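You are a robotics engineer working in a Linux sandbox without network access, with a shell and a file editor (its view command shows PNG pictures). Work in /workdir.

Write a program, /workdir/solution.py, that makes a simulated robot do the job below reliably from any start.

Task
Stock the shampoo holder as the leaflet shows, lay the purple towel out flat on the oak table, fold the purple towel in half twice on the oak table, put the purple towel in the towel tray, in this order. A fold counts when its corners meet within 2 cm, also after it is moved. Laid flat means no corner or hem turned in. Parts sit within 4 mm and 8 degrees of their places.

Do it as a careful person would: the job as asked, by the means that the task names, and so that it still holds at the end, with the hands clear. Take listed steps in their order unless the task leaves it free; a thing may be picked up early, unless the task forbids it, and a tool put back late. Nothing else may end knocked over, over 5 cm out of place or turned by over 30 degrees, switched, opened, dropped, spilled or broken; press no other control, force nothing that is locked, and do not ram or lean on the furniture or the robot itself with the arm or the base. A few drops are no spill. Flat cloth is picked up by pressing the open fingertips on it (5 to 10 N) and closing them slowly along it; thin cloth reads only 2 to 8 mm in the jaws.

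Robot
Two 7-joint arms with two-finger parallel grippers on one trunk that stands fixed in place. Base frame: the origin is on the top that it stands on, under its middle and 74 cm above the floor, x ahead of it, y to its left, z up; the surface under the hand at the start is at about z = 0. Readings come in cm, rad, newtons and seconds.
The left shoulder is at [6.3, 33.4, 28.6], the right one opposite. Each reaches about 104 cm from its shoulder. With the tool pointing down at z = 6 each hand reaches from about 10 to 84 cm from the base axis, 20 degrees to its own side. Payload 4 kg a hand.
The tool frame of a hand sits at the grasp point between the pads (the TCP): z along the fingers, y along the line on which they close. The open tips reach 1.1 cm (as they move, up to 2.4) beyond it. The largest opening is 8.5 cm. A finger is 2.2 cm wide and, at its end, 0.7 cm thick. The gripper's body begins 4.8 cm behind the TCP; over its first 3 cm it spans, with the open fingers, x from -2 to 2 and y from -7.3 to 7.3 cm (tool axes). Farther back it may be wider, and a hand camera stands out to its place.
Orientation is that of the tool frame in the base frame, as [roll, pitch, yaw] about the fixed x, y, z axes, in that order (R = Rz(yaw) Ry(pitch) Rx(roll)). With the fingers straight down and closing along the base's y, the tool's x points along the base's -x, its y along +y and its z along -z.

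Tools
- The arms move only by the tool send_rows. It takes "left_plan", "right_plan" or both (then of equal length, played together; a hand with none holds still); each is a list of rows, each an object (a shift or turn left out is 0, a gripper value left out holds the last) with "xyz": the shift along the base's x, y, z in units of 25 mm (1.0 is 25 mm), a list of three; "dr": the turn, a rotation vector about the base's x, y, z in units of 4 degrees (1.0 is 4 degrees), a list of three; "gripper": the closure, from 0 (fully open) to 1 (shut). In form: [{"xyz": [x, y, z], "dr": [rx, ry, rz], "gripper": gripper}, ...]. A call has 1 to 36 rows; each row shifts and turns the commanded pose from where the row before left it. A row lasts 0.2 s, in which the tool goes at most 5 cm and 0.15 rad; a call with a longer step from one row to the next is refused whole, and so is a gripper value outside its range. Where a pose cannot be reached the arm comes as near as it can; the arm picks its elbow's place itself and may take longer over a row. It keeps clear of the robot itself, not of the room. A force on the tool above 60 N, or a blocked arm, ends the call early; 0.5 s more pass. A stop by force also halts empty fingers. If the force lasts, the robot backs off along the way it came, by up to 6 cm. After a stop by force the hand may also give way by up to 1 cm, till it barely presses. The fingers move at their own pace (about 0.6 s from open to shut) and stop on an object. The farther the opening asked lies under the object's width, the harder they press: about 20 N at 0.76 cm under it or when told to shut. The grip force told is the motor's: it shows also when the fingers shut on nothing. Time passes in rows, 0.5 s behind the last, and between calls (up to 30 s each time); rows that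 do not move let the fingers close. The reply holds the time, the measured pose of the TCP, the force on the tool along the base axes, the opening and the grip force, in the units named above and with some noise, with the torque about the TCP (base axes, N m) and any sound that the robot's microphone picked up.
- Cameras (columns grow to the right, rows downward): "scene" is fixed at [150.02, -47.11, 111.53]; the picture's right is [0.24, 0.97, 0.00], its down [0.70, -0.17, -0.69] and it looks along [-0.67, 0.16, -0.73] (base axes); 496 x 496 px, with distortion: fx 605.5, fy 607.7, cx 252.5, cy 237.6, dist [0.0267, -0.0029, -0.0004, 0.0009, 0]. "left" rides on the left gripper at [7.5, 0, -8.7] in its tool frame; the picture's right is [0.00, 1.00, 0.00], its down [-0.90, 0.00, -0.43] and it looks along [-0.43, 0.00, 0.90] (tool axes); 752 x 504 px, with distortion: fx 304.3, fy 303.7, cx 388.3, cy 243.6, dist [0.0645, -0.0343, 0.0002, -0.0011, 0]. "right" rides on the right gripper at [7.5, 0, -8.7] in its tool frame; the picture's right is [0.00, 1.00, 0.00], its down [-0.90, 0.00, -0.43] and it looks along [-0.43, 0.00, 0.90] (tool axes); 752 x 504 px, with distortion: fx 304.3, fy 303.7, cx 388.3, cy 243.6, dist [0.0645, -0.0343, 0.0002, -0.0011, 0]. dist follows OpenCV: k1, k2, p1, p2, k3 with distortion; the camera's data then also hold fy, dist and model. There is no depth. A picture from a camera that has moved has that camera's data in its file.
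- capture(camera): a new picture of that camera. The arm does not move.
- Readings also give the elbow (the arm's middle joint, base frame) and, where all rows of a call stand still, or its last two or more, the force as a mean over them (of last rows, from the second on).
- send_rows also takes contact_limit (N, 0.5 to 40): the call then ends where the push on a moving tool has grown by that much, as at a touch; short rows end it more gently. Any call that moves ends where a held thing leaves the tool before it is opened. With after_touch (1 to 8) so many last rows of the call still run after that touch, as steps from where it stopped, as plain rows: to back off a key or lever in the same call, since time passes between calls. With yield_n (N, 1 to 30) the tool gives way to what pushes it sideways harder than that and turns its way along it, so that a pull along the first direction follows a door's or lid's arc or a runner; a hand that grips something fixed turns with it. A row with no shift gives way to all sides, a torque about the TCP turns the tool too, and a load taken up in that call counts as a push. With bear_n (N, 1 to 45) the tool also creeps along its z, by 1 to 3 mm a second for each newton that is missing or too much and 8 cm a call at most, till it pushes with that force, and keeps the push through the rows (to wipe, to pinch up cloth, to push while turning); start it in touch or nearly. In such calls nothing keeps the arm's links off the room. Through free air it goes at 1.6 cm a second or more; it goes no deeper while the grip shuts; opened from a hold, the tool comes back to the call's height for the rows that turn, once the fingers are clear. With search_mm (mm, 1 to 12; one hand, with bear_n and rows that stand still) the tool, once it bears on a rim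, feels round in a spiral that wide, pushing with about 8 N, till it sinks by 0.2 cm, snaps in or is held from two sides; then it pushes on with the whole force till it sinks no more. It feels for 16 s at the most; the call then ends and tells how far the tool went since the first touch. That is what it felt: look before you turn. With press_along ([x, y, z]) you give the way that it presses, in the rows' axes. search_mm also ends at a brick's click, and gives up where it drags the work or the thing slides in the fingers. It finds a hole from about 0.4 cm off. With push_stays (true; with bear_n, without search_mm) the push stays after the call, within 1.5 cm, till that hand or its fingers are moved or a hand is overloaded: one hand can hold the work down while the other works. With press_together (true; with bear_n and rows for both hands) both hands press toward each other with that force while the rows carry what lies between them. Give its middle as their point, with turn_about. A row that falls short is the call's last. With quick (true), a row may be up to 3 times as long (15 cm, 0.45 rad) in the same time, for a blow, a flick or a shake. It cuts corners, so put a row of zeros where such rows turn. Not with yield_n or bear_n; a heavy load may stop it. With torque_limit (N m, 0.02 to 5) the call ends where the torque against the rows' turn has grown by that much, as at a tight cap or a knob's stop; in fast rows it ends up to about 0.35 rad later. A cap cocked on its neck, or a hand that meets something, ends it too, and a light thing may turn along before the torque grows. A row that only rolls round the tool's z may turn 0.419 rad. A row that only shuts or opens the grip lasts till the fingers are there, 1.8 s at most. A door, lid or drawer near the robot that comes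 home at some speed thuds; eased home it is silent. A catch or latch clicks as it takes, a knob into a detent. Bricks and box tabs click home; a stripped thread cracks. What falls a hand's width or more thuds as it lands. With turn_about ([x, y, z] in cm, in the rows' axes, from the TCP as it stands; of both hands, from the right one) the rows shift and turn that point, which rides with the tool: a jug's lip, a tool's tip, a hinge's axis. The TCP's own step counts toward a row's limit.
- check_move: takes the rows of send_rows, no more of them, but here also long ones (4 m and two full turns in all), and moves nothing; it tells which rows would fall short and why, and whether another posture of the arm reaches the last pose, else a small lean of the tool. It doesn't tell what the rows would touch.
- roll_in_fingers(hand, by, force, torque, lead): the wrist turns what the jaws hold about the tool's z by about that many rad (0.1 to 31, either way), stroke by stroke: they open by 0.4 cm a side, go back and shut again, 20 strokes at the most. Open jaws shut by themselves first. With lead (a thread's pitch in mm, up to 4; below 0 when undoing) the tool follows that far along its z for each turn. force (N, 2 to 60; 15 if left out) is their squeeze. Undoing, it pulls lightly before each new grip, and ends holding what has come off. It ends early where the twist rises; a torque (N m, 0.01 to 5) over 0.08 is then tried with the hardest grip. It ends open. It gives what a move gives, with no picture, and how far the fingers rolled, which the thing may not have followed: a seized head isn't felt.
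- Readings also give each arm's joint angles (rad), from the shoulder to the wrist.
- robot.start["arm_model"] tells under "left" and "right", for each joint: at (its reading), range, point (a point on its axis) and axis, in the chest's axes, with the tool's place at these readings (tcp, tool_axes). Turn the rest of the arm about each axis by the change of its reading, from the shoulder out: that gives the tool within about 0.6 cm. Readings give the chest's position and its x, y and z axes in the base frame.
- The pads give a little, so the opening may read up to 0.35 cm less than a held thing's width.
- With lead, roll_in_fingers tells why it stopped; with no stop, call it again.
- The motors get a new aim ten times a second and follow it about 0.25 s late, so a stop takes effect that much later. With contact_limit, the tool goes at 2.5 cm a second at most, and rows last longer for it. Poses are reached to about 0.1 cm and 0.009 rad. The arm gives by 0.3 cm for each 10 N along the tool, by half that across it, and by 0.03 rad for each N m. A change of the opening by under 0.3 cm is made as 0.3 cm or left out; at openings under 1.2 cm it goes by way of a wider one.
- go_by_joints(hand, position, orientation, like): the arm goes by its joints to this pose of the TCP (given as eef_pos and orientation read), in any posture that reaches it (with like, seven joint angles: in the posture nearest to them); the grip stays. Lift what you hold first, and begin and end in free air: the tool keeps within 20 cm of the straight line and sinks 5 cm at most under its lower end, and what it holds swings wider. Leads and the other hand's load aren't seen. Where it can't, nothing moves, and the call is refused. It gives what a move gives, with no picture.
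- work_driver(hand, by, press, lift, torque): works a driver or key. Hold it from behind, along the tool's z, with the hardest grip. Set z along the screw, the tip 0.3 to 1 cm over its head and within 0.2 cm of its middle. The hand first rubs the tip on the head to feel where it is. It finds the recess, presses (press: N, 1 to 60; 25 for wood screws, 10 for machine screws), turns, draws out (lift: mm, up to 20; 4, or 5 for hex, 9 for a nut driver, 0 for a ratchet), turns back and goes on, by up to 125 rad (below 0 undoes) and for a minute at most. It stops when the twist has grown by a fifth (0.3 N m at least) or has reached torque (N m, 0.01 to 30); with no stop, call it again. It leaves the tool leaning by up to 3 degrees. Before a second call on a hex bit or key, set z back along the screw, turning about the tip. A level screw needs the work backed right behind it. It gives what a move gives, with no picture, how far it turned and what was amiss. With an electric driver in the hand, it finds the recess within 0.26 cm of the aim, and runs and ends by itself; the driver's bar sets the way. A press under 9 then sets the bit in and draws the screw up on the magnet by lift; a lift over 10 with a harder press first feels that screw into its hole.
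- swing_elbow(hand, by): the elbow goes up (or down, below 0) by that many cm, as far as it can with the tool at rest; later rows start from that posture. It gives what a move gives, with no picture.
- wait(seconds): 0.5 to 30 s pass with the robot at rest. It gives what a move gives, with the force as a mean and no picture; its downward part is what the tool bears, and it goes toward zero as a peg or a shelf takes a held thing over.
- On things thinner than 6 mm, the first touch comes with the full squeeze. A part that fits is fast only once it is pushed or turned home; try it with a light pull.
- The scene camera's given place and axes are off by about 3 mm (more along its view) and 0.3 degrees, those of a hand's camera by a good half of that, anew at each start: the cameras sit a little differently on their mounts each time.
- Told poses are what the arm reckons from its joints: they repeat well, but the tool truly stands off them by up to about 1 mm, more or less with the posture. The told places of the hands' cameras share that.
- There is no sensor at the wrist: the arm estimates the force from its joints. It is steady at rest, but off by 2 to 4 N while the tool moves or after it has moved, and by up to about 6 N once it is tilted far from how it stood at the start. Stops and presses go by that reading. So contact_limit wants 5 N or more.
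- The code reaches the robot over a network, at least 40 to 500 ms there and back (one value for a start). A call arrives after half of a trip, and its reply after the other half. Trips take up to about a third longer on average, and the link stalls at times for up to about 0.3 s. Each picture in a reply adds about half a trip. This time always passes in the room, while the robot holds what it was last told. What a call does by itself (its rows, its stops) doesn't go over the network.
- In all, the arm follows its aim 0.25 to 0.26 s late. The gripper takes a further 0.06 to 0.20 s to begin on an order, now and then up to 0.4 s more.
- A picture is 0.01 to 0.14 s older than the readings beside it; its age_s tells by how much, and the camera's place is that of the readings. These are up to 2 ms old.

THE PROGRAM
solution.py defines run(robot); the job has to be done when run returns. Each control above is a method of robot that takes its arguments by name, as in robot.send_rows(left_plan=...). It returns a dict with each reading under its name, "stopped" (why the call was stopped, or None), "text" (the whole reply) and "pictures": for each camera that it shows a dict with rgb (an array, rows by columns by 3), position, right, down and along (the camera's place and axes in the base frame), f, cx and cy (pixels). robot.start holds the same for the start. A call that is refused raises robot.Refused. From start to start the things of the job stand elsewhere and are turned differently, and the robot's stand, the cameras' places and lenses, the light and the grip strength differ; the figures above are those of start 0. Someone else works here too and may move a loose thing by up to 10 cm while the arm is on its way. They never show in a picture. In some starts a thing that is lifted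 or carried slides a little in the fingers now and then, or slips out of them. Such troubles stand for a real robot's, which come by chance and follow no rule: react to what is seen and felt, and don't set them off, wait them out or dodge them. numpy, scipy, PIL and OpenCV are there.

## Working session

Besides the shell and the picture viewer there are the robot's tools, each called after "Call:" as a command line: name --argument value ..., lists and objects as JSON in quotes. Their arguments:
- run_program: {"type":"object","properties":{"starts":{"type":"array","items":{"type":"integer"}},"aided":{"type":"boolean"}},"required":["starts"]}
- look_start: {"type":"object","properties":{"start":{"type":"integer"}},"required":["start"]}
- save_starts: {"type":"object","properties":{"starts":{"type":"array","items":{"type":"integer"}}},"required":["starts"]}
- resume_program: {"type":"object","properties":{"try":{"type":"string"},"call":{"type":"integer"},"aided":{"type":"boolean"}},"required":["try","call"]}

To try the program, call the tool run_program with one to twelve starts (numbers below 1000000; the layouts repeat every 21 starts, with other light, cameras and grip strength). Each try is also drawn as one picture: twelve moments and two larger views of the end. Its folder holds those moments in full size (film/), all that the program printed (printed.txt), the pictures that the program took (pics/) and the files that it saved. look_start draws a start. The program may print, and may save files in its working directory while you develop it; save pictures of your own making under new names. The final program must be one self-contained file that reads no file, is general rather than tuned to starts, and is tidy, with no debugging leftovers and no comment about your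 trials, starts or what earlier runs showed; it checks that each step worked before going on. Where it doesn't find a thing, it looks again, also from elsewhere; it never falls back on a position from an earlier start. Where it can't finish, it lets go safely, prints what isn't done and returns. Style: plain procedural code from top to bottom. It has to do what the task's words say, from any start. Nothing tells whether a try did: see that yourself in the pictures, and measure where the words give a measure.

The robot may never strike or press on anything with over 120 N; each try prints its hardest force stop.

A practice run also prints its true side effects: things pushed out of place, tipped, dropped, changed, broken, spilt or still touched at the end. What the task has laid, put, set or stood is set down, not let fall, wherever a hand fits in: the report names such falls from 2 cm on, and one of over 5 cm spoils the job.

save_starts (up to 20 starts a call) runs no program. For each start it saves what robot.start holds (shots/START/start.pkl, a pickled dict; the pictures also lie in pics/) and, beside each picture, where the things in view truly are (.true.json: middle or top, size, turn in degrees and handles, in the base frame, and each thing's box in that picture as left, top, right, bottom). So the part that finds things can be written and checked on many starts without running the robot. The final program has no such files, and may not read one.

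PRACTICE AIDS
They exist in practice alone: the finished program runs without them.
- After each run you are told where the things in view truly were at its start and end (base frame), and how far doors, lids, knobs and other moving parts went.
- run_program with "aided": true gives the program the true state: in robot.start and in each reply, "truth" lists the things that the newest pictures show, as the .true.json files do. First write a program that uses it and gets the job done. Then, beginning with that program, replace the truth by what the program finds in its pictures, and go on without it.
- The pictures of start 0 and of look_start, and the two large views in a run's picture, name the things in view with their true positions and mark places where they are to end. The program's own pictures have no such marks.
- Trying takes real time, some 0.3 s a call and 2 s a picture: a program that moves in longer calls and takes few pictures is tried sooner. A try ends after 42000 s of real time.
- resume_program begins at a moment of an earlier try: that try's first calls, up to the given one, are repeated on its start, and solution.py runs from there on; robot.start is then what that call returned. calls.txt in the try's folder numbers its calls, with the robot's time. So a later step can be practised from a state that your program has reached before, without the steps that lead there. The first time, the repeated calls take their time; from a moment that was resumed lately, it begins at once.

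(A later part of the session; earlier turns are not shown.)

```bash
cd /workdir && for s in 82 84 85 90 93; do echo "=== $s"; sed -n '/STAGE 0/,$p' runs/026_start$s/log.txt | grep -v "shot\|elbow\|flat?\|\] plan\|> " | cut -c1-230; done
```

```text
=== 82
[718] STAGE 0
[728] pinch right [48.2, 16.1] [-1.0, 0.03] tilt -0.0 shift -0.15 1.0
[734]    shut True -0.1 0.4 [-0.9, 0.1, -3.0]
[737] pinch left [49.2, 55.0] [-1.0, 0.03] tilt -0.0 shift 0.25 1.0
[744]    shut True -0.1 0.36 [0.3, 1.3, 1.0]
[746]    left behind 0.0 1.0 0.4 T [[41.0, 15.0, 7.8], [22.4, 14.1, 0.3], [23.6, 57.7, 0.4], [42.0, 56.4, 9.1]] open 0.8 top 9.1
[746]    left behind 0.0 1.0 0.36 T [[41.0, 15.0, 7.8], [22.4, 14.1, 0.3], [23.6, 57.7, 0.4], [42.0, 56.4, 9.1]] open 0.8 top 9.1
[750]    laid [0.4, 0.36] T [[24.6, 14.8, 2.1], [22.3, 14.1, 0.3], [23.6, 57.6, 0.6], [26.2, 57.0, 3.3]] open 0.5 top 3.3 gaps 01:2.4 32:2.7 03:42.2 12:43.5 02:42.8 13:43.1
[772] towel [28.81, 35.74, 1.52] [44.25, 13.41] area 0.502 2 T [[21.5, 14.4, 1.8], [22.3, 14.1, 0.3], [23.5, 57.8, 0.4], [23.4, 57.3, 1.3]] open 0.5 top 2.1 gaps 01:0.9 32:0.5 03:42.9 12:43.7 02:43.4 13:43.2
[772] sizes [[43.35, 44.13], [13.29, 12.91]] 0.956 tray -36.9
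[772] STAGE 1
[779] pinch left [27.8, 14.0] [0.05, 1.0] tilt -0.0 shift -0.05 1.0
[786]    shut True -0.3 0.84 [0.2, 1.6, 1.7]
[788]    left behind 0.0 1.0 0.84 T [[22.2, 23.8, 14.0], [24.8, 21.8, 11.3], [23.3, 57.1, 0.4], [23.2, 56.7, 1.2]] open 0.4 top 14.0 gaps 01:3.3 32:0.4 03:32.9 12:35.3 02:33.3 13:34.9
[794]    laid [0.84] T [[23.5, 52.9, 6.0], [24.7, 51.4, 2.8], [23.3, 57.2, 0.4], [23.3, 56.7, 1.2]] open 0.26 top 6.0 gaps 01:1.9 32:0.5 03:3.8 12:6.0 02:4.3 13:5.5
[800] towel [29.07, 47.36, 1.53] [23.02, 13.97] area 0.267 1 T [[22.6, 58.9, 1.2], [23.1, 57.6, 2.9], [23.4, 57.2, 0.3], [23.3, 56.8, 0.8]] open 0.28 top 3.8 gaps 01:1.4 32:0.4 03:2.2 12:0.5 02:1.9 13:0.8
[800] sizes [[22.67, 22.03], [13.92, 13.66]] 0.94 tray -36.48
[800] STAGE 2
[805] tray [72.72, 50.25, 1.57] [72.72, 50.58, 1.56] 1.0 [[73.0, 50.5, 1.1], ('tilt', 0), ('foot_top_z', [0.0, 2.2])]
[810] pinch left [29.6, 58.8] [-0.04, -1.0] tilt -0.0 shift -0.15 1.0
[818]    shut True -0.35 1.08 [2.0, 3.7, 10.5]
[820]    left behind 0.0 1.0 0.84 T [[23.1, 45.4, 20.2], [23.4, 41.1, 21.1], [24.5, 46.9, 16.4], [24.5, 44.9, 18.5]] open 0.11 top 21.1 gaps 01:4.3 32:2.0 03:1.5 12:5.9 02:2.1 13:4.0
[829]    laid [0.76] T [[78.4, 56.5, 6.5], [73.7, 55.8, 6.8], [80.9, 55.8, 1.2], [78.1, 55.6, 4.0]] open 0.24 top 6.9 gaps 01:4.8 32:2.8 03:0.9 12:7.2 02:2.6 13:4.4
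[840] towel [71.8, 51.07, 3.03] [22.69, 13.98] area 0.266 1 T [[83.9, 56.5, 0.8], [82.9, 56.3, 2.6], [80.9, 55.8, 0.7], [82.3, 55.2, 1.0]] open 0.27 top 3.9 gaps 01:1.0 32:1.5 03:2.1 12:2.1 02:3.1 13:1.3
[840] sizes [[22.08, 22.39], [13.48, 13.8]] 0.947 tray 1.59
[840] STAGE 3
[843] DONE T [[83.9, 56.5, 0.8], [82.9, 56.3, 2.6], [80.9, 55.8, 0.7], [82.3, 55.2, 1.0]] open 0.27 top 3.9 gaps 01:1.0 32:1.5 03:2.1 12:2.1 02:3.1 13:1.3
=== 84
[523] STAGE 0
[527] TROUBLE the left hand did not arrive
[534] towel [41.78, -6.92, 2.34] [43.35, 26.57] area 0.994 1 T [[36.3, 17.2, 1.3], [17.1, -0.6, 0.3], [47.2, -31.3, 0.3], [66.4, -12.9, 0.5]] open 1.0 top 1.3
[534] sizes [[42.63, 42.84], [26.28, 26.25]] 0.976 tray -46.61
[534] STAGE 0
[540] pinch left [18.8, -1.9] [0.72, 0.7] tilt -0.0 shift -0.15 1.0
[548]    shut True -0.1 0.41 [-1.4, -0.9, 0.7]
[551] pinch right [45.7, -29.7] [0.72, 0.7] tilt -0.0 shift -0.2 1.0
[558]    shut True -0.1 0.48 [0.1, 0.0, -0.2]
[559]    left behind 0.0 1.0 0.41 T [[36.2, 17.2, 1.2], [22.5, 4.6, 7.1], [52.4, -26.3, 7.0], [66.4, -13.1, 0.5]] open 0.77 top 8.7
[559]    left behind 0.0 1.0 0.44 T [[36.2, 17.2, 1.2], [22.5, 4.6, 7.1], [52.4, -26.3, 7.0], [66.4, -13.1, 0.5]] open 0.77 top 8.7
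[563]    laid [0.41, 0.44] T [[36.2, 17.2, 1.2], [34.5, 16.0, 1.4], [64.6, -15.2, 1.2], [66.4, -12.9, 0.5]] open 0.47 top 3.3 gaps 01:2.1 32:2.9 03:42.6 12:43.4 02:43.1 13:43.0
[574] towel [47.19, -1.64, 2.32] [44.81, 13.85] area 0.516 2 T [[36.2, 17.4, 0.5], [37.1, 18.3, 2.1], [66.8, -13.1, 1.9], [66.3, -13.1, 0.3]] open 0.5 top 2.1 gaps 01:1.3 32:0.5 03:42.9 12:43.2 02:43.2 13:42.9
[574] sizes [[44.57, 43.61], [13.35, 13.42]] 0.941 tray -47.25
[574] STAGE 1
[578] pinch right [32.3, 14.2] [0.68, -0.73] tilt -0.2 shift -0.05 1.0
[585]    shut True -0.3 0.85 [0.9, 2.1, -0.5]
[588]    left behind 0.0 1.0 0.81 T [[41.3, 11.0, 11.8], [41.5, 12.1, 13.0], [66.5, -12.8, 1.9], [66.0, -12.8, 0.4]] open 0.4 top 14.0 gaps 01:1.1 32:0.5 03:34.3 12:35.3 02:34.7 13:34.9
[593]    laid [0.81] T [[61.5, -10.2, 3.1], [61.7, -9.2, 4.5], [66.7, -12.7, 1.5], [66.0, -12.8, 0.4]] open 0.25 top 5.3 gaps 01:1.0 32:0.7 03:5.2 12:6.1 02:5.8 13:5.6
[599] towel [55.95, -10.61, 2.35] [22.89, 13.87] area 0.267 1 T [[66.7, -13.6, 1.9], [68.5, -14.2, 0.7], [66.7, -12.6, 0.8], [66.0, -12.8, 0.3]] open 0.27 top 3.8 gaps 01:1.9 32:0.7 03:1.1 12:2.4 02:1.0 13:2.9
[599] sizes [[21.79, 22.7], [13.49, 13.64]] 0.952 tray -48.9
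[599] STAGE 2
[603] tray [16.5, 16.92, 2.36] [16.01, 16.86, 2.35] 0.99 [[15.9, 16.6, 1.1], ('tilt', 0), ('foot_top_z', [0.0, 2.2])]
[608] pinch right [63.7, -18.5] [-0.7, 0.71] tilt -0.0 shift -0.3 1.0
[615]    shut True -0.35 0.93 [2.2, -1.8, 7.4]
[618]    left behind 0.0 1.0 0.81 T [[55.1, -2.7, 20.0], [58.1, -6.5, 15.9], [56.9, -4.2, 16.4], [57.2, -4.4, 15.5]] open 0.12 top 20.5 gaps 01:4.8 32:0.4 03:2.7 12:2.6 02:2.3 13:2.3
[628]    laid [0.78] T [[17.5, 10.2, 6.3], [12.9, 8.0, 2.8], [15.6, 9.1, 2.2], [21.4, 15.4, 0.7]] open 0.24 top 7.1 gaps 01:5.1 32:8.6 03:6.5 12:2.9 02:2.2 13:11.3
[645] towel [17.07, 18.59, 0.75] [23.19, 15.39] area 0.274 1 T [[14.7, 6.4, 1.7], [13.5, 4.9, 0.7], [14.6, 8.3, 0.7], [21.4, 15.4, 0.7]] open 0.28 top 5.1 gaps 01:1.9 32:9.8 03:11.2 12:3.6 02:1.9 13:13.1
[645] sizes [[17.23, 21.77], [13.06, 13.0]] 0.869 tray 0.98
[645] STAGE -1
[645] tips [(0.88, [13.8, 5.2]), (0.19, [26.8, 17.1]), (0.54, [29.0, 22.4]), (0.67, [20.8, 30.8]), (0.82, [5.0, 14.6])]
[645] pairs [] inf
[645] drag -32.5
[660] pinch right [12.5, 6.5] [0.72, 0.7] tilt -0.0 shift -0.6 1.0
[667]    shut True -0.1 0.41 [1.6, 1.0, 2.1]
[680]    laid [0.22] T [[59.3, -23.7, 1.3], [52.7, -14.4, 0.3], [22.5, 8.7, 3.0], [34.5, -5.1, 0.3]] open 0.52 top 3.1 gaps 01:11.4 32:18.3 03:31.0 12:38.0 02:49.0 13:20.4
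[685] towel [40.06, -6.65, 2.32] [49.78, 16.81] area 0.53 1 T [[59.2, -23.1, 0.3], [52.6, -14.3, 0.3], [22.5, 8.7, 3.0], [34.5, -5.1, 0.3]] open 0.53 top 3.1 gaps 01:11.0 32:18.3 03:30.6 12:37.9 02:48.6 13:20.3
[685] sizes [[38.2, 22.1], [6.8, 7.27]] 0.716 tray -48.58
[685] STAGE -1
[685] tips [(0.69, [47.5, -27.2]), (0.42, [58.5, -23.4]), (0.46, [47.5, -2.2]), (0.32, [29.1, 12.8]), (0.79, [21.1, 10.0]), (0.2, [26.2, -4.1])]
[685] pairs [(0.42, [47.5, -27.2], [29.1, 12.8]), (0.41, [47.5, -27.2], [21.1, 10.0]), (0.3, [58.5, -23.4], [21.1, 10.0]), (0.29, [58.5, -23.4], [26.2, -4.1])] -8.9
[693] pinch left [30.6, 11.8] [-0.56, -0.83] tilt -0.2 shift 0.05 1.0
[700]    shut True -0.1 0.44 [-0.3, -1.3, -0.4]
[703] pinch right [46.4, -25.8] [0.79, 0.61] tilt -0.0 shift -0.15 1.0
[709]    shut True -0.1 0.44 [0.9, 0.1, -0.3]
[714]    hang [[-1.2, -0.9, -0.1], [1.2, 1.5, 0.2]] T [[46.6, -38.0, 20.7], [43.1, -33.9, 17.6], [12.4, -5.8, 25.1], [18.4, -7.2, 16.3]] open 0.26 top 31.1 gaps 01:5.4 32:6.2 03:41.8 12:41.6 02:47.0 13:36.4
[717]    taut True 41.4 [[-0.3, -0.7, -0.1], [0.2, 1.0, -0.9]] T [[47.4, -38.0, 20.3], [43.5, -34.6, 17.4], [12.7, -4.9, 24.2], [17.4, -7.1, 15.9]] open 0.2 top 31.1 gaps 01:5.2 32:5.2 03:43.1 12:42.8 02:48.0 13:37.9
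[722]    laid [0.44, 0.44] T [[60.4, -24.1, 0.5], [54.7, -22.8, 1.1], [28.2, 11.9, 1.1], [26.5, 3.1, 0.8]] open 0.49 top 3.5 gaps 01:5.8 32:9.0 03:43.5 12:43.7 02:48.3 13:38.3
[732] towel [45.25, -5.4, 2.33] [47.52, 15.16] area 0.502 1 T [[59.3, -25.0, 0.4], [53.5, -23.2, 1.1], [27.7, 10.9, 0.3], [26.5, 3.0, 0.9]] open 0.51 top 3.4 gaps 01:6.1 32:8.0 03:43.1 12:42.8 02:47.8 13:37.6
[732] sizes [[30.86, 11.82], [10.32, 8.77]] 0.789 tray -50.11
[732] STAGE -1
[732] tips [(0.86, [59.3, -25.1]), (0.89, [65.5, -15.6]), (0.47, [34.0, 15.2]), (0.92, [27.9, 11.1]), (0.87, [26.6, 3.3]), (0.3, [53.2, -23.1])]
[732] pairs [(2.52, [59.3, -25.1], [26.6, 3.3]), (0.88, [65.5, -15.6], [26.6, 3.3]), (0.65, [27.9, 11.1], [53.2, -23.1]), (0.59, [26.6, 3.3], [53.2, -23.1])] -62.6
[740] pinch left [27.8, 2.0] [0.72, 0.7] tilt -0.0 shift 0.0 1.0
[746]    shut True -0.1 0.41 [-1.1, -1.2, 1.9]
[749] pinch right [57.9, -24.0] [0.57, 0.82] tilt -0.0 shift -0.15 1.0
[755]    shut True -0.1 0.44 [1.2, 1.7, -1.1]
[760]    hang [[0.1, 0.4, 0.1], [1.0, 0.3, 0.1]] T [[45.5, -33.7, 29.5], [46.3, -34.6, 5.9], [15.3, -4.6, 5.7], [16.3, -6.1, 29.1]] open 0.18 top 30.7 gaps 01:1.2 32:1.8 03:40.2 12:43.1 02:41.9 13:41.4
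[763]    taut False 40.8 [[1.6, -3.8, 0.6], [-2.7, 2.9, -0.8]] T [[47.0, -35.1, 29.3], [47.5, -33.6, 5.5], [15.1, -5.0, 5.5], [15.0, -4.8, 29.1]] open 0.08 top 30.6 gaps 01:1.6 32:0.2 03:44.1 12:43.2 02:43.9 13:43.4
[769]    laid [0.41, 0.41] T [[64.4, -16.0, 1.1], [49.0, -32.9, 0.3], [16.9, -3.1, 0.3], [32.9, 13.7, 0.8]] open 0.92 top 2.4
[781] towel [41.9, -8.52, 2.39] [43.72, 27.22] area 1.018 2 T [[66.9, -13.4, 0.7], [49.0, -32.9, 0.3], [16.9, -3.1, 0.3], [35.3, 16.0, 1.1]] open 1.0 top 1.2
[781] sizes [[43.52, 43.49], [26.6, 26.67]] 0.968 tray -48.43
[781] STAGE 0
[787] pinch left [18.4, -4.2] [0.68, 0.73] tilt -0.0 shift -0.1 1.0
[794]    shut True -0.1 0.41 [-1.2, 0.6, 0.9]
[800] pinch right [47.6, -31.6] [0.68, 0.73] tilt -0.0 shift -0.35 1.0
[806]    shut True -0.1 0.41 [0.1, -0.5, 0.2]
[808]    left behind 0.0 1.0 0.41 T [[66.8, -13.8, 0.7], [53.6, -27.2, 6.9], [22.1, 2.3, 7.1], [35.3, 16.0, 1.1]] open 0.77 top 8.5
[808]    left behind 0.0 1.0 0.41 T [[66.8, -13.8, 0.7], [53.6, -27.2, 6.9], [22.1, 2.3, 7.1], [35.3, 16.0, 1.1]] open 0.77 top 8.5
[812]    laid [0.41, 0.41] T [[67.0, -13.5, 0.7], [65.0, -15.2, 1.0], [33.6, 14.4, 1.3], [35.3, 16.0, 1.1]] open 0.48 top 3.3 gaps 01:2.6 32:2.3 03:43.3 12:43.2 02:43.5 13:43.1
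[824] towel [46.74, -3.33, 2.36] [44.04, 14.29] area 0.507 2 T [[66.4, -14.3, 0.3], [66.7, -13.6, 1.9], [36.4, 16.9, 1.2], [35.3, 16.1, 0.3]] open 0.5 top 2.2 gaps 01:0.8 32:1.4 03:43.5 12:43.0 02:43.3 13:43.2
[824] sizes [[43.97, 43.12], [13.45, 13.23]] 0.911 tray -48.02
[824] STAGE 1
[829] pinch right [31.5, 11.8] [0.71, -0.71] tilt -0.0 shift -0.2 1.0
[835]    shut True -0.3 0.96 [0.8, 2.0, 0.0]
[837]    left behind 0.0 1.0 0.96 T [[66.3, -14.1, 0.3], [66.6, -13.4, 1.9], [41.8, 10.4, 13.7], [40.5, 9.7, 11.7]] open 0.4 top 14.0 gaps 01:0.8 32:1.5 03:35.1 12:34.4 02:34.6 13:34.9
[842]    laid [0.96] T [[66.4, -14.2, 0.3], [66.9, -13.3, 1.4], [63.6, -10.5, 4.8], [61.1, -10.6, 2.7]] open 0.26 top 5.7 gaps 01:1.0 32:2.5 03:6.4 12:4.3 02:4.6 13:6.4
[848] towel [55.08, -11.49, 2.4] [22.25, 13.55] area 0.255 1 T [[66.4, -14.2, 0.3], [66.9, -13.3, 0.8], [67.7, -14.3, 1.3], [66.3, -14.1, 2.7]] open 0.27 top 4.2 gaps 01:1.0 32:1.4 03:0.1 12:1.3 02:1.3 13:1.0
[848] sizes [[21.69, 22.11], [13.46, 13.15]] 0.957 tray -48.68
[848] STAGE 2
[851] tray [16.01, 16.86, 2.35] [16.03, 16.87, 2.36] 0.99 [[15.9, 16.6, 1.1], ('tilt', 0), ('foot_top_z', [0.0, 2.2])]
[857] pinch right [63.2, -18.9] [-0.74, 0.67] tilt -0.0 shift -0.2 1.0
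[864]    shut True -0.35 1.52 [3.2, -1.4, 9.1]
[868]    left behind 0.0 1.0 1.41 T [[56.6, -7.9, 15.4], [57.7, -7.4, 16.6], [56.3, -4.4, 20.9], [53.9, -3.8, 21.0]] open 0.09 top 21.0 gaps 01:1.2 32:2.5 03:4.9 12:3.3 02:3.5 13:5.2
[877]    laid [1.15] T [[13.4, 8.7, 1.4], [13.0, 7.4, 2.4], [16.7, 8.0, 7.5], [17.5, 10.8, 7.8]] open 0.23 top 7.8 gaps 01:1.4 32:2.9 03:4.6 12:3.7 02:3.4 13:5.6
[881] Traceback (most recent call last):
  File "solution.py", line 1683, in run
    put_towel_away()
    ~~~~~~~~~~~~~~^^
  File "solution.py", line 1623, in put_towel_away
    raise Trouble('the towel would not go as planned')
<run_path>.Trouble: the towel would not go as planned

=== 85
[402] STAGE 0
[409] pinch right [43.7, 18.6] [-1.0, 0.01] tilt -0.0 shift -0.25 1.0
[416]    shut True -0.1 0.43 [-2.4, 0.3, -2.4]
[420] pinch left [44.0, 58.6] [-1.0, 0.01] tilt -0.0 shift 0.25 1.0
[425]    shut True -0.1 0.43 [2.2, -0.4, -0.5]
[427]    left behind 0.0 1.0 0.43 T [[36.5, 16.9, 7.0], [17.9, 16.9, 0.3], [17.8, 60.7, 0.8], [36.8, 60.2, 7.1]] open 0.8 top 8.5
[427]    left behind 0.0 1.0 0.43 T [[36.5, 16.9, 7.0], [17.9, 16.9, 0.3], [17.8, 60.7, 0.8], [36.9, 60.2, 7.1]] open 0.8 top 8.5
[430]    laid [0.43, 0.43] T [[20.5, 17.1, 1.2], [17.9, 16.8, 0.3], [17.8, 60.7, 0.7], [20.3, 59.9, 1.1]] open 0.5 top 3.6 gaps 01:2.6 32:2.6 03:42.8 12:43.9 02:43.7 13:43.2
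[446] towel [23.76, 38.96, 1.57] [44.4, 13.48] area 0.498 2 T [[17.0, 17.2, 1.7], [17.9, 16.9, 0.3], [17.8, 60.7, 0.5], [17.1, 60.2, 2.0]] open 0.51 top 2.1 gaps 01:0.9 32:0.9 03:43.0 12:43.8 02:43.5 13:43.3
[446] sizes [[43.05, 44.38], [13.05, 13.05]] 0.941 tray -36.53
[446] STAGE 1
[455] pinch left [23.8, 17.4] [-0.0, 1.0] tilt -0.2 shift -0.25 1.0
[461]    shut True -0.3 0.95 [1.4, -1.9, 0.6]
[463]    left behind 0.0 1.0 0.92 T [[17.0, 27.0, 13.9], [19.1, 25.1, 12.0], [17.8, 60.2, 0.5], [17.1, 59.7, 2.0]] open 0.39 top 13.9 gaps 01:2.8 32:0.9 03:32.7 12:35.1 02:33.2 13:34.7
[468]    laid [0.92] T [[16.8, 56.1, 3.9], [18.8, 53.9, 2.8], [17.6, 60.3, 0.3], [16.6, 59.7, 1.1]] open 0.25 top 5.2 gaps 01:3.0 32:1.2 03:3.6 12:6.5 02:4.3 13:6.2
[473] towel [23.72, 50.89, 1.6] [22.55, 13.5] area 0.254 1 T [[17.2, 61.8, 1.2], [17.4, 60.2, 2.7], [17.6, 60.3, 0.3], [16.6, 59.7, 0.8]] open 0.27 top 4.4 gaps 01:1.6 32:1.2 03:2.2 12:0.2 02:1.6 13:0.9
[473] sizes [[22.51, 21.77], [13.06, 13.24]] 0.943 tray -36.66
[473] STAGE 2
[478] tray [67.95, 45.63, 1.57] [67.85, 45.62, 1.57] 1.0 [[68.0, 45.5, 1.1], ('tilt', 0), ('foot_top_z', [0.0, 2.2])]
[482] pinch left [23.4, 62.0] [0.03, -1.0] tilt -0.0 shift -0.15 1.0
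[490]    shut True -0.35 1.04 [1.2, 3.2, 9.9]
[493]    left behind 0.0 1.0 0.85 T [[17.6, 46.2, 20.8], [18.7, 44.2, 20.8], [19.2, 47.7, 17.2], [17.7, 46.5, 18.2]] open 0.09 top 21.1 gaps 01:2.3 32:1.9 03:0.3 12:3.5 02:2.2 13:2.5
[500]    laid [0.79] T [[74.1, 51.6, 7.1], [70.9, 51.4, 6.6], [74.7, 50.4, 2.7], [74.5, 51.6, 4.6]] open 0.22 top 7.3 gaps 01:3.2 32:1.2 03:0.4 12:3.9 02:1.3 13:3.6
[509] towel [66.83, 45.58, 0.01] [22.75, 14.06] area 0.261 1 T [[78.3, 51.6, 1.3], [77.1, 51.3, 2.9], [75.6, 50.8, 0.7], [76.3, 52.4, 1.2]] open 0.27 top 4.0 gaps 01:1.2 32:1.7 03:2.2 12:1.6 02:2.8 13:1.4
[509] sizes [[22.53, 21.75], [13.5, 13.78]] 0.923 tray 2.05
[509] STAGE 3
[513] DONE T [[78.3, 51.6, 1.3], [77.1, 51.3, 2.9], [75.6, 50.8, 0.7], [76.3, 52.4, 1.2]] open 0.27 top 4.0 gaps 01:1.2 32:1.7 03:2.2 12:1.6 02:2.8 13:1.4
=== 90
[519] STAGE 0
[526] pinch right [44.8, 16.2] [-1.0, -0.04] tilt -0.0 shift -0.3 1.0
[532]    shut True -0.1 0.44 [-1.2, 0.9, -2.5]
[537] pinch left [43.2, 56.7] [-1.0, -0.04] tilt -0.0 shift -0.45 1.0
[544]    shut True -0.1 0.41 [-0.5, -0.5, -1.4]
[546]    left behind 0.0 1.0 0.44 T [[17.6, 56.6, 0.3], [36.0, 56.8, 6.9], [37.8, 13.9, 6.9], [18.7, 13.2, 0.8]] open 0.76 top 8.3
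[546]    left behind 0.0 1.0 0.41 T [[17.6, 56.6, 0.3], [36.0, 56.8, 6.9], [37.8, 13.9, 6.8], [18.7, 13.2, 0.8]] open 0.76 top 8.3
[549]    laid [0.44, 0.41] T [[17.5, 56.6, 0.3], [20.0, 55.4, 1.3], [21.4, 13.0, 1.1], [18.4, 13.3, 0.8]] open 0.49 top 3.4 gaps 01:2.8 32:3.0 03:43.3 12:42.4 02:43.8 13:42.1
[566] towel [24.2, 35.13, 1.62] [44.84, 14.16] area 0.513 1 T [[17.5, 56.6, 0.3], [16.8, 55.6, 2.3], [18.2, 12.7, 1.2], [18.7, 13.2, 0.5]] open 0.51 top 2.3 gaps 01:1.2 32:0.7 03:43.4 12:42.9 02:43.9 13:42.4
[566] sizes [[44.05, 44.65], [13.35, 13.4]] 0.914 tray -37.38
[566] STAGE 1
[572] pinch left [25.2, 13.1] [-0.05, 1.0] tilt -0.0 shift -0.1 1.0
[578]    shut True -0.3 0.71 [0.6, 0.4, -1.4]
[581]    left behind 0.0 1.0 0.71 T [[17.7, 56.3, 0.3], [16.9, 55.2, 2.3], [18.2, 21.2, 13.7], [19.5, 21.5, 12.2]] open 0.4 top 13.9 gaps 01:1.4 32:1.3 03:34.8 12:34.0 02:35.1 13:33.8
[586]    laid [0.71] T [[17.7, 56.4, 0.3], [16.7, 55.4, 1.7], [16.8, 50.9, 5.3], [17.9, 51.9, 4.0]] open 0.27 top 5.6 gaps 01:1.4 32:1.5 03:4.5 12:4.5 02:5.6 13:3.7
[590] towel [23.57, 46.28, 1.67] [23.08, 14.12] area 0.272 1 T [[17.7, 56.4, 0.3], [16.5, 55.4, 0.9], [15.9, 57.0, 1.7], [17.7, 54.3, 2.5]] open 0.27 top 4.7 gaps 01:1.6 32:3.2 03:2.1 12:1.7 02:1.9 13:1.6
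[590] sizes [[22.95, 21.77], [13.26, 13.82]] 0.943 tray -37.85
[590] STAGE 2
[596] tray [68.08, 40.89, 1.57] [68.13, 40.78, 1.57] 1.0 [[68.0, 40.5, 1.1], ('tilt', 0), ('foot_top_z', [0.0, 2.2])]
[602] pinch left [22.5, 57.5] [0.1, -1.0] tilt -0.0 shift 0.1 1.0
[609]    shut True -0.35 1.48 [-0.5, 1.6, 7.4]
[611]    left behind 0.0 1.0 1.39 T [[20.3, 45.3, 16.8], [17.9, 42.5, 19.7], [17.8, 43.4, 21.1], [20.4, 39.4, 19.9]] open 0.11 top 21.1 gaps 01:3.7 32:4.8 03:5.9 12:0.9 02:3.1 13:4.0
[619]    laid [1.33] T [[75.7, 44.6, 2.0], [74.9, 46.1, 5.5], [75.9, 46.2, 6.5], [71.3, 44.8, 6.4]] open 0.25 top 7.5 gaps 01:1.7 32:4.8 03:4.4 12:1.0 02:1.6 13:3.8
[629] towel [66.86, 40.8, 0.04] [23.13, 14.47] area 0.278 1 T [[77.5, 45.4, 0.7], [77.3, 46.5, 1.4], [78.3, 47.3, 1.6], [74.5, 46.2, 3.2]] open 0.28 top 5.7 gaps 01:1.1 32:4.0 03:3.1 12:1.3 02:2.1 13:2.8
[629] sizes [[23.06, 21.55], [13.43, 13.8]] 0.941 tray 1.46
[629] STAGE 3
[632] DONE T [[77.5, 45.4, 0.7], [77.3, 46.5, 1.4], [78.3, 47.3, 1.6], [74.5, 46.2, 3.2]] open 0.28 top 5.7 gaps 01:1.1 32:4.0 03:3.1 12:1.3 02:2.1 13:2.8
=== 93
[499] STAGE 0
[514] pinch right [22.3, 26.5] [1.0, 0.01] tilt -0.0 shift 0.25 1.0
[520]    shut True -0.1 0.4 [-2.1, 0.2, 0.3]
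[524] pinch left [21.7, 66.6] [1.0, 0.01] tilt -0.0 shift -0.1 1.0
[532]    shut True -0.1 0.4 [-1.9, -1.9, 3.1]
[534]    left behind 0.0 1.0 0.4 T [[48.7, 25.4, 1.4], [29.5, 24.9, 6.8], [28.9, 68.3, 6.9], [47.8, 68.6, 1.2]] open 0.79 top 8.3
[534]    left behind 0.0 1.0 0.4 T [[48.7, 25.4, 1.4], [29.5, 24.9, 6.8], [28.9, 68.3, 6.9], [47.8, 68.6, 1.2]] open 0.79 top 8.3
[539]    laid [0.4, 0.4] T [[49.1, 25.5, 1.1], [46.5, 25.6, 1.0], [45.8, 68.4, 1.2], [48.0, 68.6, 1.2]] open 0.49 top 3.7 gaps 01:2.6 32:2.2 03:43.1 12:42.8 02:43.0 13:43.0
[557] towel [42.26, 46.93, 1.57] [44.94, 14.33] area 0.513 2 T [[49.0, 25.3, 0.6], [49.3, 25.5, 1.9], [49.3, 68.3, 1.6], [48.1, 68.6, 0.6]] open 0.51 top 2.2 gaps 01:0.4 32:1.2 03:43.3 12:42.8 02:43.0 13:43.1
[557] sizes [[44.75, 43.25], [13.06, 13.35]] 0.902 tray -18.29
[557] STAGE 1
[561] pinch left [42.3, 25.1] [-0.0, 1.0] tilt -0.0 shift -0.15 1.0
[569]    shut True -0.3 0.92 [0.3, 0.9, 3.3]
[571]    left behind 0.0 1.0 0.88 T [[48.3, 33.8, 11.4], [48.8, 33.8, 13.1], [49.2, 68.1, 1.6], [48.1, 68.5, 0.6]] open 0.4 top 13.9 gaps 01:0.5 32:1.2 03:34.7 12:34.3 02:34.3 13:34.7
[578]    laid [0.92] T [[48.1, 62.8, 3.5], [48.4, 63.4, 5.4], [49.3, 68.3, 1.1], [48.0, 68.6, 0.6]] open 0.26 top 5.4 gaps 01:0.7 32:1.3 03:5.8 12:5.0 02:5.6 13:5.2
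[583] towel [42.22, 58.62, 1.53] [22.82, 13.71] area 0.264 1 T [[49.1, 68.2, 1.9], [49.5, 69.7, 1.3], [49.3, 68.3, 0.7], [48.1, 68.6, 0.3]] open 0.27 top 3.8 gaps 01:1.6 32:1.2 03:1.1 12:1.4 02:0.2 13:1.8
[583] sizes [[22.09, 22.59], [13.49, 13.49]] 0.954 tray -18.37
[583] STAGE 2
[588] tray [67.88, 50.57, 1.57] [67.97, 50.43, 1.57] 1.0 [[68.0, 50.5, 1.1], ('tilt', 0), ('foot_top_z', [0.0, 2.2])]
[594] pinch left [42.7, 69.7] [-0.04, -1.0] tilt -0.0 shift 0.05 1.0
[602]    shut True -0.35 1.57 [-0.1, 3.3, 11.0]
[605]    left behind 0.0 1.0 1.37 T [[47.4, 50.6, 21.0], [47.8, 57.0, 18.1], [48.5, 55.9, 17.6], [46.5, 56.8, 15.9]] open 0.08 top 21.3 gaps 01:6.4 32:2.2 03:6.3 12:1.3 02:5.4 13:1.3
[613]    laid [1.28] T [[69.1, 45.5, 7.0], [76.5, 45.5, 5.1], [75.4, 44.8, 4.7], [76.3, 46.8, 2.3]] open 0.21 top 8.6 gaps 01:7.4 32:2.2 03:7.3 12:1.3 02:6.3 13:1.3
[619] towel [67.96, 50.63, 0.03] [23.1, 13.66] area 0.263 1 T [[77.9, 44.5, 2.4], [79.8, 44.5, 1.6], [78.2, 44.4, 1.2], [77.9, 45.1, 0.7]] open 0.26 top 3.9 gaps 01:1.9 32:0.8 03:0.6 12:1.6 02:0.3 13:2.0
[619] sizes [[21.71, 22.97], [13.17, 13.55]] 0.943 tray 2.7
[619] STAGE 3
[623] DONE T [[77.9, 44.5, 2.4], [79.8, 44.5, 1.6], [78.2, 44.4, 1.2], [77.9, 45.1, 0.7]] open 0.26 top 3.9 gaps 01:1.9 32:0.8 03:0.6 12:1.6 02:0.3 13:2.0
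```

```bash
cd /workdir && cat src/a_core.py && cat src/z_dev.py && cat exp/t1.py build.sh res.py
```

```text
"""Stock the shampoo holder, then flatten, fold and put away the purple towel.

Lengths are in cm, angles in rad. A pose is (position, rotation matrix) of a hand's TCP;
a path is the same pair with one more leading axis.
"""
import itertools

import cv2
import numpy as np
from scipy import ndimage, optimize
from scipy.spatial.transform import Rotation

HANDS = ('left', 'right')
SIDE = {'left': 1, 'right': -1}
SHOULDER = {'left': np.array([6.0, 33.0, 28.6]), 'right': np.array([6.0, -33.0, 28.6])}
UPPER_ARM, FOREARM, HAND_LENGTH = 42.08, 31.43, 30.95
CAMERA = np.array([7.5, 0.0, -8.7])
OPEN = 8.5
HEADINGS = np.radians(np.arange(0, 360, 15))
UP = np.array([0.0, 0.0, 1.0])

state = {}       # the robot and its latest readings
world = {}       # name -> (x, y, yaw) of each thing as last seen
frames = {}      # name -> (foot, rotation) of each part for the holder, with z along its axis
blocks = {}      # name -> rounded boxes (x, y, yaw, half length, half width, radius, top) to keep clear of
stocked = set()  # the parts that sit in the holder
random = np.random.default_rng(0)


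class Trouble(Exception):
    """A step did not go as planned."""


# ---------------------------------------------------------------- geometry

def wrap(angle):
    return (angle + np.pi) % (2 * np.pi) - np.pi


def length(v):
    return np.linalg.norm(v, axis=-1)


def unit(v):
    return v / np.maximum(length(v), 1e-9)[..., None]


def direction(angle):
    return np.stack([np.cos(angle), np.sin(angle)], -1)


def bearing(v):
    return np.arctan2(v[..., 1], v[..., 0])


def normal(v):
    return np.stack([-v[..., 1], v[..., 0]], -1)


def at_height(xy, z):
    xy = np.asarray(xy, float)[..., :2]
    return np.concatenate([xy, np.broadcast_to(z, xy.shape[:-1])[..., None]], -1)


def placed(place, points):
    """Points given in a thing's own frame, in the base frame."""
    points = np.array(points, float)
    axis = direction(place[2])
    points[..., :2] = place[:2] + points[..., :1] * axis + points[..., 1:2] * normal(axis)
    return points


def rectangle(size):
    return np.array([[1, 1], [-1, 1], [-1, -1], [1, -1]]) * np.array(size) / 2


def turned(vector):
    return Rotation.from_rotvec(vector).as_matrix()


def tool(heading, tilt=0.0, roll=0.0):
    """Fingers down, camera facing along heading; tilt swings the fingers forward, roll to the left."""
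    return Rotation.from_euler('ZXY', [heading, roll, np.pi - tilt]).as_matrix()


def heading_of(rotation):
    return bearing(rotation[..., :2, 1]) - np.pi / 2


def fingertip(opening):
    """How far the tips reach beyond the TCP at this opening."""
    return 5.7 * np.sqrt(1 - ((opening / 2 - 0.6) / 5.7) ** 2) - 3.3


# ---------------------------------------------------------------- reach and clearance

def pose(hand):
    reading = state['reading']
    rotation = Rotation.from_euler('xyz', reading[hand + '_orientation']).as_matrix()
    return np.array(reading[hand + '_eef_pos'], float), rotation


def opening(hand):
    return state['reading'][hand + '_width']


def force(hand):
    return np.array(state['reading'][hand + '_force'], float)


def posture(hand, position, rotation):
    """Elbow, wrist, shoulder-to-wrist span, wrist bend and wrist twist with the elbow up."""
    axis = rotation[..., 2]
    wrist = position - HAND_LENGTH * axis
    span = length(wrist - SHOULDER[hand])
    along = unit(wrist - SHOULDER[hand])
    ahead = np.clip((UPPER_ARM ** 2 - FOREARM ** 2 + span ** 2) / (2 * span), 0, UPPER_ARM)[..., None]
    elbow = SHOULDER[hand] + ahead * along + np.sqrt(UPPER_ARM ** 2 - ahead ** 2) * unit(UP - along[..., 2:] * along)
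    forearm = unit(wrist - elbow)
    bend = np.arccos(np.clip((forearm * axis).sum(-1), -1, 1))
    hinge = np.cross(forearm, axis)
    twist = np.arctan2((hinge * rotation[..., 0]).sum(-1), (hinge * rotation[..., 1]).sum(-1))
    return elbow, wrist, span, bend, -twist % (2 * np.pi)


def slack(hand, position, rotation):
    """How far inside the arm's limits each pose lies, roughly in cm; below 0 it is out of reach."""
    _, wrist, span, bend, twist = posture(hand, position, rotation)
    offset = wrist - SHOULDER[hand]
    return np.minimum.reduce([71.5 - span, span - 26.0, 30 * (1.97 - bend), 30 * (bend - 0.3),
                              20 * (np.pi - 0.3 - abs(twist - np.pi)),
                              length(offset[..., :2]) - 14.0, 20 * (2.4 - abs(bearing(offset)))])


def hand_spheres(width):
    """Spheres (x, y, z, radius) in the tool frame that cover fingers, body, camera and wrist."""
    tip = fingertip(width)
    half = [(0.55, width / 2 + 0.35, tip - 0.6, 0.6), (-0.55, width / 2 + 0.35, tip - 0.6, 0.6),
            (0, width / 2 + 0.4, tip - 2.2, 1.15), (0, width / 2 + 0.9, tip - 4.2, 1.6),
            (0, 0.25 * width + 3.2, -4.6, 1.7), (0, 0.12 * width + 4.3, -6.8, 2.1), (0, 1.6, -6.8, 2.1),
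            (7.8, 3.0, -10.2, 2.3)]
    middle = [(7.8, 0, -10.2, 2.3), (5.0, 0, -12.5, 2.5), (0, 0, -11.0, 4.2)]
    middle += [(0, 0, -z, 4.7) for z in (15, 19, 23, 27, 31)]
    return np.array(half + [(x, -y, z, r) for x, y, z, r in half] + middle)


def spheres(hand, position, rotation, width, load=None):
    """Centres and radii for hand, load and arm at each pose, and how many of them are not on the arm.

    A load is rows of (x, y, z in the tool frame, drop straight down from there, radius)."""
    own = np.insert(hand_spheres(width), 3, 0.0, axis=1)
    own = own if load is None else np.vstack([own, load])
    centres = position[..., None, :] + own[:, :3] @ np.swapaxes(rotation, -1, -2) - own[:, 3:4] * UP
    elbow, wrist = (joint[..., None, :] for joint in posture(hand, position, rotation)[:2])
    forearm = wrist + (elbow - wrist) * np.linspace(0.2, 1, 5)[:, None]
    upper_arm = elbow + (SHOULDER[hand] - elbow) * np.linspace(0.12, 0.84, 7)[:, None]
    return np.concatenate([centres, forearm, upper_arm], -2), np.r_[own[:, 4], [4.8] * 5, [5.0] * 7], len(own)


def box_distance(points, boxes):
    """Distance of each point from the nearest of the rounded boxes."""
    x, y, yaw, half_x, half_y, radius, top = np.array(boxes, float).T
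    dx, dy = points[..., :1] - x, points[..., 1:2] - y
    a = abs(dx * np.cos(yaw) + dy * np.sin(yaw)) - half_x
    b = abs(dy * np.cos(yaw) - dx * np.sin(yaw)) - half_y
    side = np.hypot(np.maximum(a, 0), np.maximum(b, 0)) + np.minimum(np.maximum(a, b), 0) - radius
    above = points[..., 2:] - top
    return (np.hypot(np.maximum(side, 0), np.maximum(above, 0)) + np.minimum(np.maximum(side, above), 0)).min(-1)


def stand_boxes(hands=HANDS):
    """The robot's camera post and the feet of the given arms."""
    feet = [(*SHOULDER[hand][:2], 0, 0, 0, 5.5, 35) for hand in hands]
    return [(0, 0, 0, 0, 0, 6.0, 16), (0, 0, 0, 0, 0, 3.5, 150)] + feet


def other(hand):
    return HANDS[1 - HANDS.index(hand)]


def arms_apart(first, second):
    gaps = length(first[0][..., :, None, :] - second[0][..., None, :, :]) - first[1][:, None] - second[1]
    return gaps.min((-1, -2))


def clearance(hand, path, width, load=None, ignore=(), alone=False):
    """The least gap to things, the stand and (unless alone) the other arm at each pose."""
    centres, radii, count = spheres(hand, *path, width, load)
    boxes = stand_boxes([other(hand)]) + [box for name in blocks if name not in ignore for box in blocks[name]]
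    gap = (box_distance(centres, boxes) - radii).min(-1)
    gap = np.minimum(gap, (box_distance(centres, stand_boxes([hand])[-1:]) - radii)[..., :count].min(-1))
    gap = np.minimum(gap, (centres[..., 2] - radii)[..., radii > 2].min(-1))
    if not alone:
        resting = spheres(other(hand), *pose(other(hand)), opening(other(hand)))
        gap = np.minimum(gap, arms_apart((centres, radii), resting) - 3.0)
    return gap


def leaned(hand, position, rotation, wanted=1.0):
    """The pose leaned outward or inward just enough to be within reach."""
    angles = np.array(sorted(np.arange(-0.6, 1.25, 0.05), key=abs))
    axis = at_height(-normal(unit((position - SHOULDER[hand])[:2])), 0.0)
    options = turned(angles[:, None] * axis) @ rotation
    room = slack(hand, position[None], options)
    return position, options[np.argmax(np.minimum(room, wanted))]


# ---------------------------------------------------------------- motion

def through(routes, step=4.0):
    """Paths of equal length through the way poses of each hand, none turning past the wrist's stop."""
    paths = {hand: ([], []) for hand in routes}
    for leg in range(len(next(iter(routes.values()))) - 1):
        moves, count = {}, 1
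        for hand, poses in routes.items():
            ends = poses[leg:leg + 2]
            joints = [posture(hand, *end) for end in ends]
            start, goal = (bearing(wrist - SHOULDER[hand]) + twist for _, wrist, _, _, twist in joints)
            spin = goal - start + wrap(heading_of(ends[1][1]) - heading_of(ends[0][1]) - goal + start)
            rest = Rotation.from_matrix(turned(-spin * UP) @ ends[1][1] @ ends[0][1].T).as_rotvec()
            moves[hand] = spin, rest
            count = max(count, length(ends[1][0] - ends[0][0]) / step, np.hypot(spin, length(rest)) / 0.135)
        share = np.linspace(0, 1, int(np.ceil(count)) + 1)[1:, None]
        for hand, (spin, rest) in moves.items():
            (start, rotation), (goal, _) = routes[hand][leg:leg + 2]
            paths[hand][0].append(start + share * (goal - start))
            paths[hand][1].append(turned(share * spin * UP) @ turned(share * rest) @ rotation)
    return {hand: (np.concatenate(path[0]), np.concatenate(path[1])) for hand, path in paths.items()}


def path_through(hand, poses, step=4.0):
    return through({hand: poses}, step)[hand]


def call(control, **arguments):
    try:
        reply = getattr(state['robot'], control)(**arguments)
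    except state['robot'].Refused as refusal:
        raise Trouble(f'{control} was refused: {refusal}')
    if 'left_eef_pos' in reply:
        state['reading'] = reply
    return reply


def play(paths, widths=None, **options):
    """Sends the paths, with an opening for each row if given; tells whether they ran to their end."""
    plans = {}
    for hand, (positions, rotations) in paths.items():
        here, facing = pose(hand)
        shifts = np.diff(np.vstack([here, positions]), axis=0) / 2.5
        before = np.concatenate([facing[None], rotations[:-1]])
        turns = Rotation.from_matrix(rotations @ np.swapaxes(before, 1, 2)).as_rotvec(degrees=True) / 4
        plans[hand] = [{'xyz': shift.tolist(), 'dr': turn.tolist()} for shift, turn in zip(shifts, turns)]
        if widths is not None:
            for row, width in zip(plans[hand], np.broadcast_to(widths, len(shifts))):
                row['gripper'] = float(np.clip(1 - width / OPEN, 0, 1))
    for first in range(0, len(next(iter(plans.values()))), 36):
        reply = call('send_rows', **{hand + '_plan': rows[first:first + 36] for hand, rows in plans.items()}, **options)
        for hand, (positions, rotations) in paths.items():
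            here, facing = pose(hand)
            last = min(first + 36, len(positions)) - 1
            astray = Rotation.from_matrix(facing @ rotations[last].T).magnitude()
            if reply['stopped'] or length(here - positions[last]) > 1.5 or astray > 0.12:
                return False
    return True


def move(routes, step=3.0, width=None, **options):
    """Moves each hand straight from where it is through its way poses."""
    return play(through({hand: [pose(hand)] + poses for hand, poses in routes.items()}, step), width, **options)


def set_opening(hands, width):
    row = {'gripper': float(np.clip(1 - width / OPEN, 0, 1))}
    call('send_rows', **{hand + '_plan': [row] for hand in hands})


def detours(hand, start, goal):
    """Ever more roundabout lists of way poses between two poses."""
    def lifted(end, height, shift=(0.0, 0.0)):
        return leaned(hand, at_height(end[0][:2] + shift, max(height, end[0][2])), end[1])

    yield []
    for height in (10, 16, 22, 28, 34, 40, 46):
        yield [lifted(start, height), lifted(goal, height)]
    for _ in range(250):
        height = random.uniform(12, 48)
        positions, rotations = path_through(hand, [start, goal])
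        middle = (start[0] + goal[0]) / 2, rotations[len(rotations) // 2]
        yield [lifted(start, random.uniform(0, height), random.normal(0, 3, 2)),
               lifted(middle, height, random.normal(0, 14, 2)),
               lifted(goal, random.uniform(0, height), random.normal(0, 3, 2))]


def route(hand, start, goal, width, load=None, ignore=(), step=4.0):
    """A path that is within reach and clear of everything, or None."""
    ends = np.array([start[0], goal[0]]), np.array([start[1], goal[1]])
    end_gaps, end_slack = clearance(hand, ends, width, load, ignore), slack(hand, *ends)
    for ways in detours(hand, start, goal):
        positions, rotations = path = path_through(hand, [start] + ways + [goal], min(step, 2.5))
        if slack(hand, *path).min() < min(0, end_slack.min() - 0.3):
            continue
        from_ends = length(positions[:, None] - ends[0])
        needed = np.minimum(2.5, (end_gaps - 0.3 + 0.2 * from_ends).min(1))
        if (clearance(hand, path, width, load, ignore) >= needed).all():
            return path_through(hand, [start] + ways + [goal], step)
    return None


def raise_elbow(hand):
    """The elbow drifts sideways as the wrist turns; this brings it back to the top, where all plans assume it."""
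    off = posture(hand, *pose(hand))[0] - state['reading'][hand + '_elbow']
    if length(off) > 9:
        t = state['reading']['clock']
        call('swing_elbow', hand=hand, by=float(off[2] + 1))
        log('   elbow', r1(off), r1(posture(hand, *pose(hand))[0] - state['reading'][hand + '_elbow']), r1(state['reading']['clock'] - t))


def travel(hand, goal, width=None, load=None, ignore=(), step=4.0):
    """Takes a hand round all obstacles to a pose, setting its opening on the way if one is given."""
    path = route(hand, pose(hand), goal, max(opening(hand), width or 0), load, ignore, step)
    if path is None:
        raise Trouble(f'the {hand} hand has no free way')
    for first in range(0, len(path[0]), 14):
        raise_elbow(hand)
        if not play({hand: [part[first:first + 14] for part in path]}, width):
            raise Trouble(f'the {hand} hand did not arrive')
    raise_elbow(hand)


def overhead(hand, azimuth, radius=42.0, height=42.0, tilt=-0.45):
    """A high pose, its azimuth counted toward the arm's own side."""
    azimuth *= SIDE[hand]
    return at_height(SHOULDER[hand][:2] + radius * direction(azimuth), height), tool(azimuth + np.pi, tilt)


def park(hand):
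    goal = overhead(hand, 0.7, radius=38.0, height=38.0, tilt=-0.2)
    if length(pose(hand)[0] - goal[0]) > 1:
        travel(hand, goal)


def straighten(hand, goal):
    """Lifts a hand clear, then goes to a high pose in the elbow-up posture that all plans assume."""
    position, rotation = pose(hand)
    if position[2] < 36:
        inward = unit(position - SHOULDER[hand])[:2] * np.clip(length((position - SHOULDER[hand])[:2]) - 55, 0, 6)
        move({hand: [(at_height(position[:2] - inward, 37.0), rotation)]})
    elbow, wrist, span, bend, twist = posture(hand, *goal)
    flex = np.arccos((span ** 2 - UPPER_ARM ** 2 - FOREARM ** 2) / (2 * UPPER_ARM * FOREARM))
    joints = [-SIDE[hand] * bearing(wrist - SHOULDER[hand]), np.arccos(unit(elbow - SHOULDER[hand])[2]),
              0, flex, 0, bend, SIDE[hand] * (np.pi - twist)]
    call('go_by_joints', hand=hand, position=goal[0].tolist(), like=[float(angle) for angle in joints],
         orientation=Rotation.from_matrix(goal[1]).as_euler('xyz').tolist())


# ---- development hooks
import builtins, pickle, time, traceback
_log = open('log.txt', 'a')
import collections
TRUTH = collections.defaultdict(lambda: collections.defaultdict(lambda: None))
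def log(*a):
    builtins.print(f"[{state.get('reading', {}).get('clock', 0):.0f}]", *a, file=_log); _log.flush()
def r1(v, n=1): return np.round(np.array(v, float), n).tolist()
_call = call
def call(control, **arguments):
    r = _call(control, **arguments)
    state['calls'] = state.get('calls', 0) + 1
    for t in r.get('truth') or []: TRUTH[t['name']] = t
    if control != 'check_move':
        for l in r['text'].split('\n'):
            k = l.split(':')[0]
            if not (k in ('clock', 'chest position', 'chest axes', 'taken', 'stops so far', 'hardest press of base, trunk or arm so far') or k.split('_', 1)[-1] in ('eef_pos', 'orientation', 'force', 'torque', 'width', 'finger_force', 'joint angles', 'elbow', 'mean force') or 'joints allow' in k or control == 'capture'):
                log('   >', state['calls'], l[:200])
    return r
TN = {'shampoo bottle': 'small shampoo bottle', 'rinse bottle': 'small rinse bottle', 'tonic bottle': 'scalp tonic bottle', 'mask tub': 'small mask tub', 'scalp brush': 'scalp brush'}
def tr(name):
    t = TRUTH.get(TN.get(name, name), {})
    return [t.get('centre')] + [(k, v) for k, v in t.items() if k not in ('name', 'centre', 'box', 'size', 'yaw')]
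def true_seat(name):
    t = TRUTH.get('shampoo holder')
    return state.get('aided') and r1(placed(np.array([*t['centre'][:2], np.radians(t['yaw'])]), PARTS[name]['seat']), 2)
_digest = digest
def digest(camera, picture):
    v = _digest(camera, picture)
    state['shots'] = n = state.get('shots', 0) + 1
    keep = {k: picture[k] for k in picture if k != 'rgb'}
    pickle.dump(dict(keep, name=camera, png=cv2.imencode('.png', np.asarray(picture['rgb']))[1], truth={k: dict(v) for k, v in TRUTH.items()}, world=dict(world), blocks=dict(blocks), frames=dict(frames), stocked=set(stocked),
                     state={k: x for k, x in state.items() if k not in ('robot', 'reading')},
                     reading={k: x for k, x in state['reading'].items() if k not in ('pictures', 'truth')}), open(f'shot{n:03d}.pkl', 'wb'))
    log('   shot', n, camera, 'call', state.get('calls'))
    return v
def rel(hand, name):
    if not state.get('aided'): return None
    call('check_move', left_plan=[{}])
    P, R = pose(hand)
    return r1((np.array(TRUTH[TN[name]]['centre']) - P) @ R, 2), tr(name)
import collections
def tt():
    if not state.get('aided'): return None
    call('check_move', left_plan=[{}])
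    t = TRUTH['purple towel']; C = np.array(t['own_corners'])
    s = f"T {t['own_corners']} open {t['lies_open']} top {t['top_z']}"
    if t['lies_open'] < 0.56: s += ' gaps ' + ' '.join(f"{i}{j}:{length((C[i] - C[j])[:2]):.1f}" for i, j in ((0, 1), (3, 2), (0, 3), (1, 2), (0, 2), (1, 3)))
    return s
def run(robot):
    state.update(robot=robot, reading=robot.start, setbacks=0, aided=bool(robot.start.get('truth')))
    for t in robot.start.get('truth') or []: TRUTH[t['name']] = t
    try:
        for h in HANDS: straighten(h, overhead(h, *SURVEY[0]))
        survey()
        stock_holder()
        log('STOCKED')
        put_towel_away()
        for h in HANDS: park(h)
        log('DONE', tt())
    except Exception: log(traceback.format_exc())
#!/bin/bash
cd /workdir; cat src/[a-e]_*.py src/z_dev.py "$@" > solution.py; python3 -m py_compile solution.py && wc -l solution.py
# res.py RUN TIME main.py : builds solution.py with the program state of the last shot before TIME; prints the call to resume at
import sys,re,glob,pickle,base64,os
run,t=sys.argv[1],float(sys.argv[2]); d=glob.glob(f'runs/{run}*')[0]
for l in open(d+'/log.txt'):
    m=re.match(r'\[(\d+)\]\s+shot (\d+) \w+ call (\d+)',l)
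    if m and int(m[1])<=t: n,c=int(m[2]),int(m[3])
s=pickle.load(open(f'{d}/shot{n:03d}.pkl','rb'))
blob=base64.b64encode(pickle.dumps({k:s[k] for k in ('state','world','blocks','frames','stocked')})).decode()
open('/tmp/res_head.py','w').write(f'''
def restore(robot):
    import base64
    s = pickle.loads(base64.b64decode({blob!r}))
    state.update(s['state']); world.update(s['world']); blocks.update(s['blocks']); frames.update(s['frames']); stocked.update(s['stocked'])
    state.update(robot=robot, reading=robot.start, aided=True)
    call('wait', seconds=0.5)
''')
os.system('./build.sh /tmp/res_head.py '+' '.join(sys.argv[3:]))
calls=open(d+'/calls.txt').read().split('\n')
print('own count',c,'shot',n); print('\n'.join(l[:100] for l in calls if re.match(r'\s*(\d+)',l) and abs(float(re.search(r'([\d.]+) s',l)[1])-t)<2))
```

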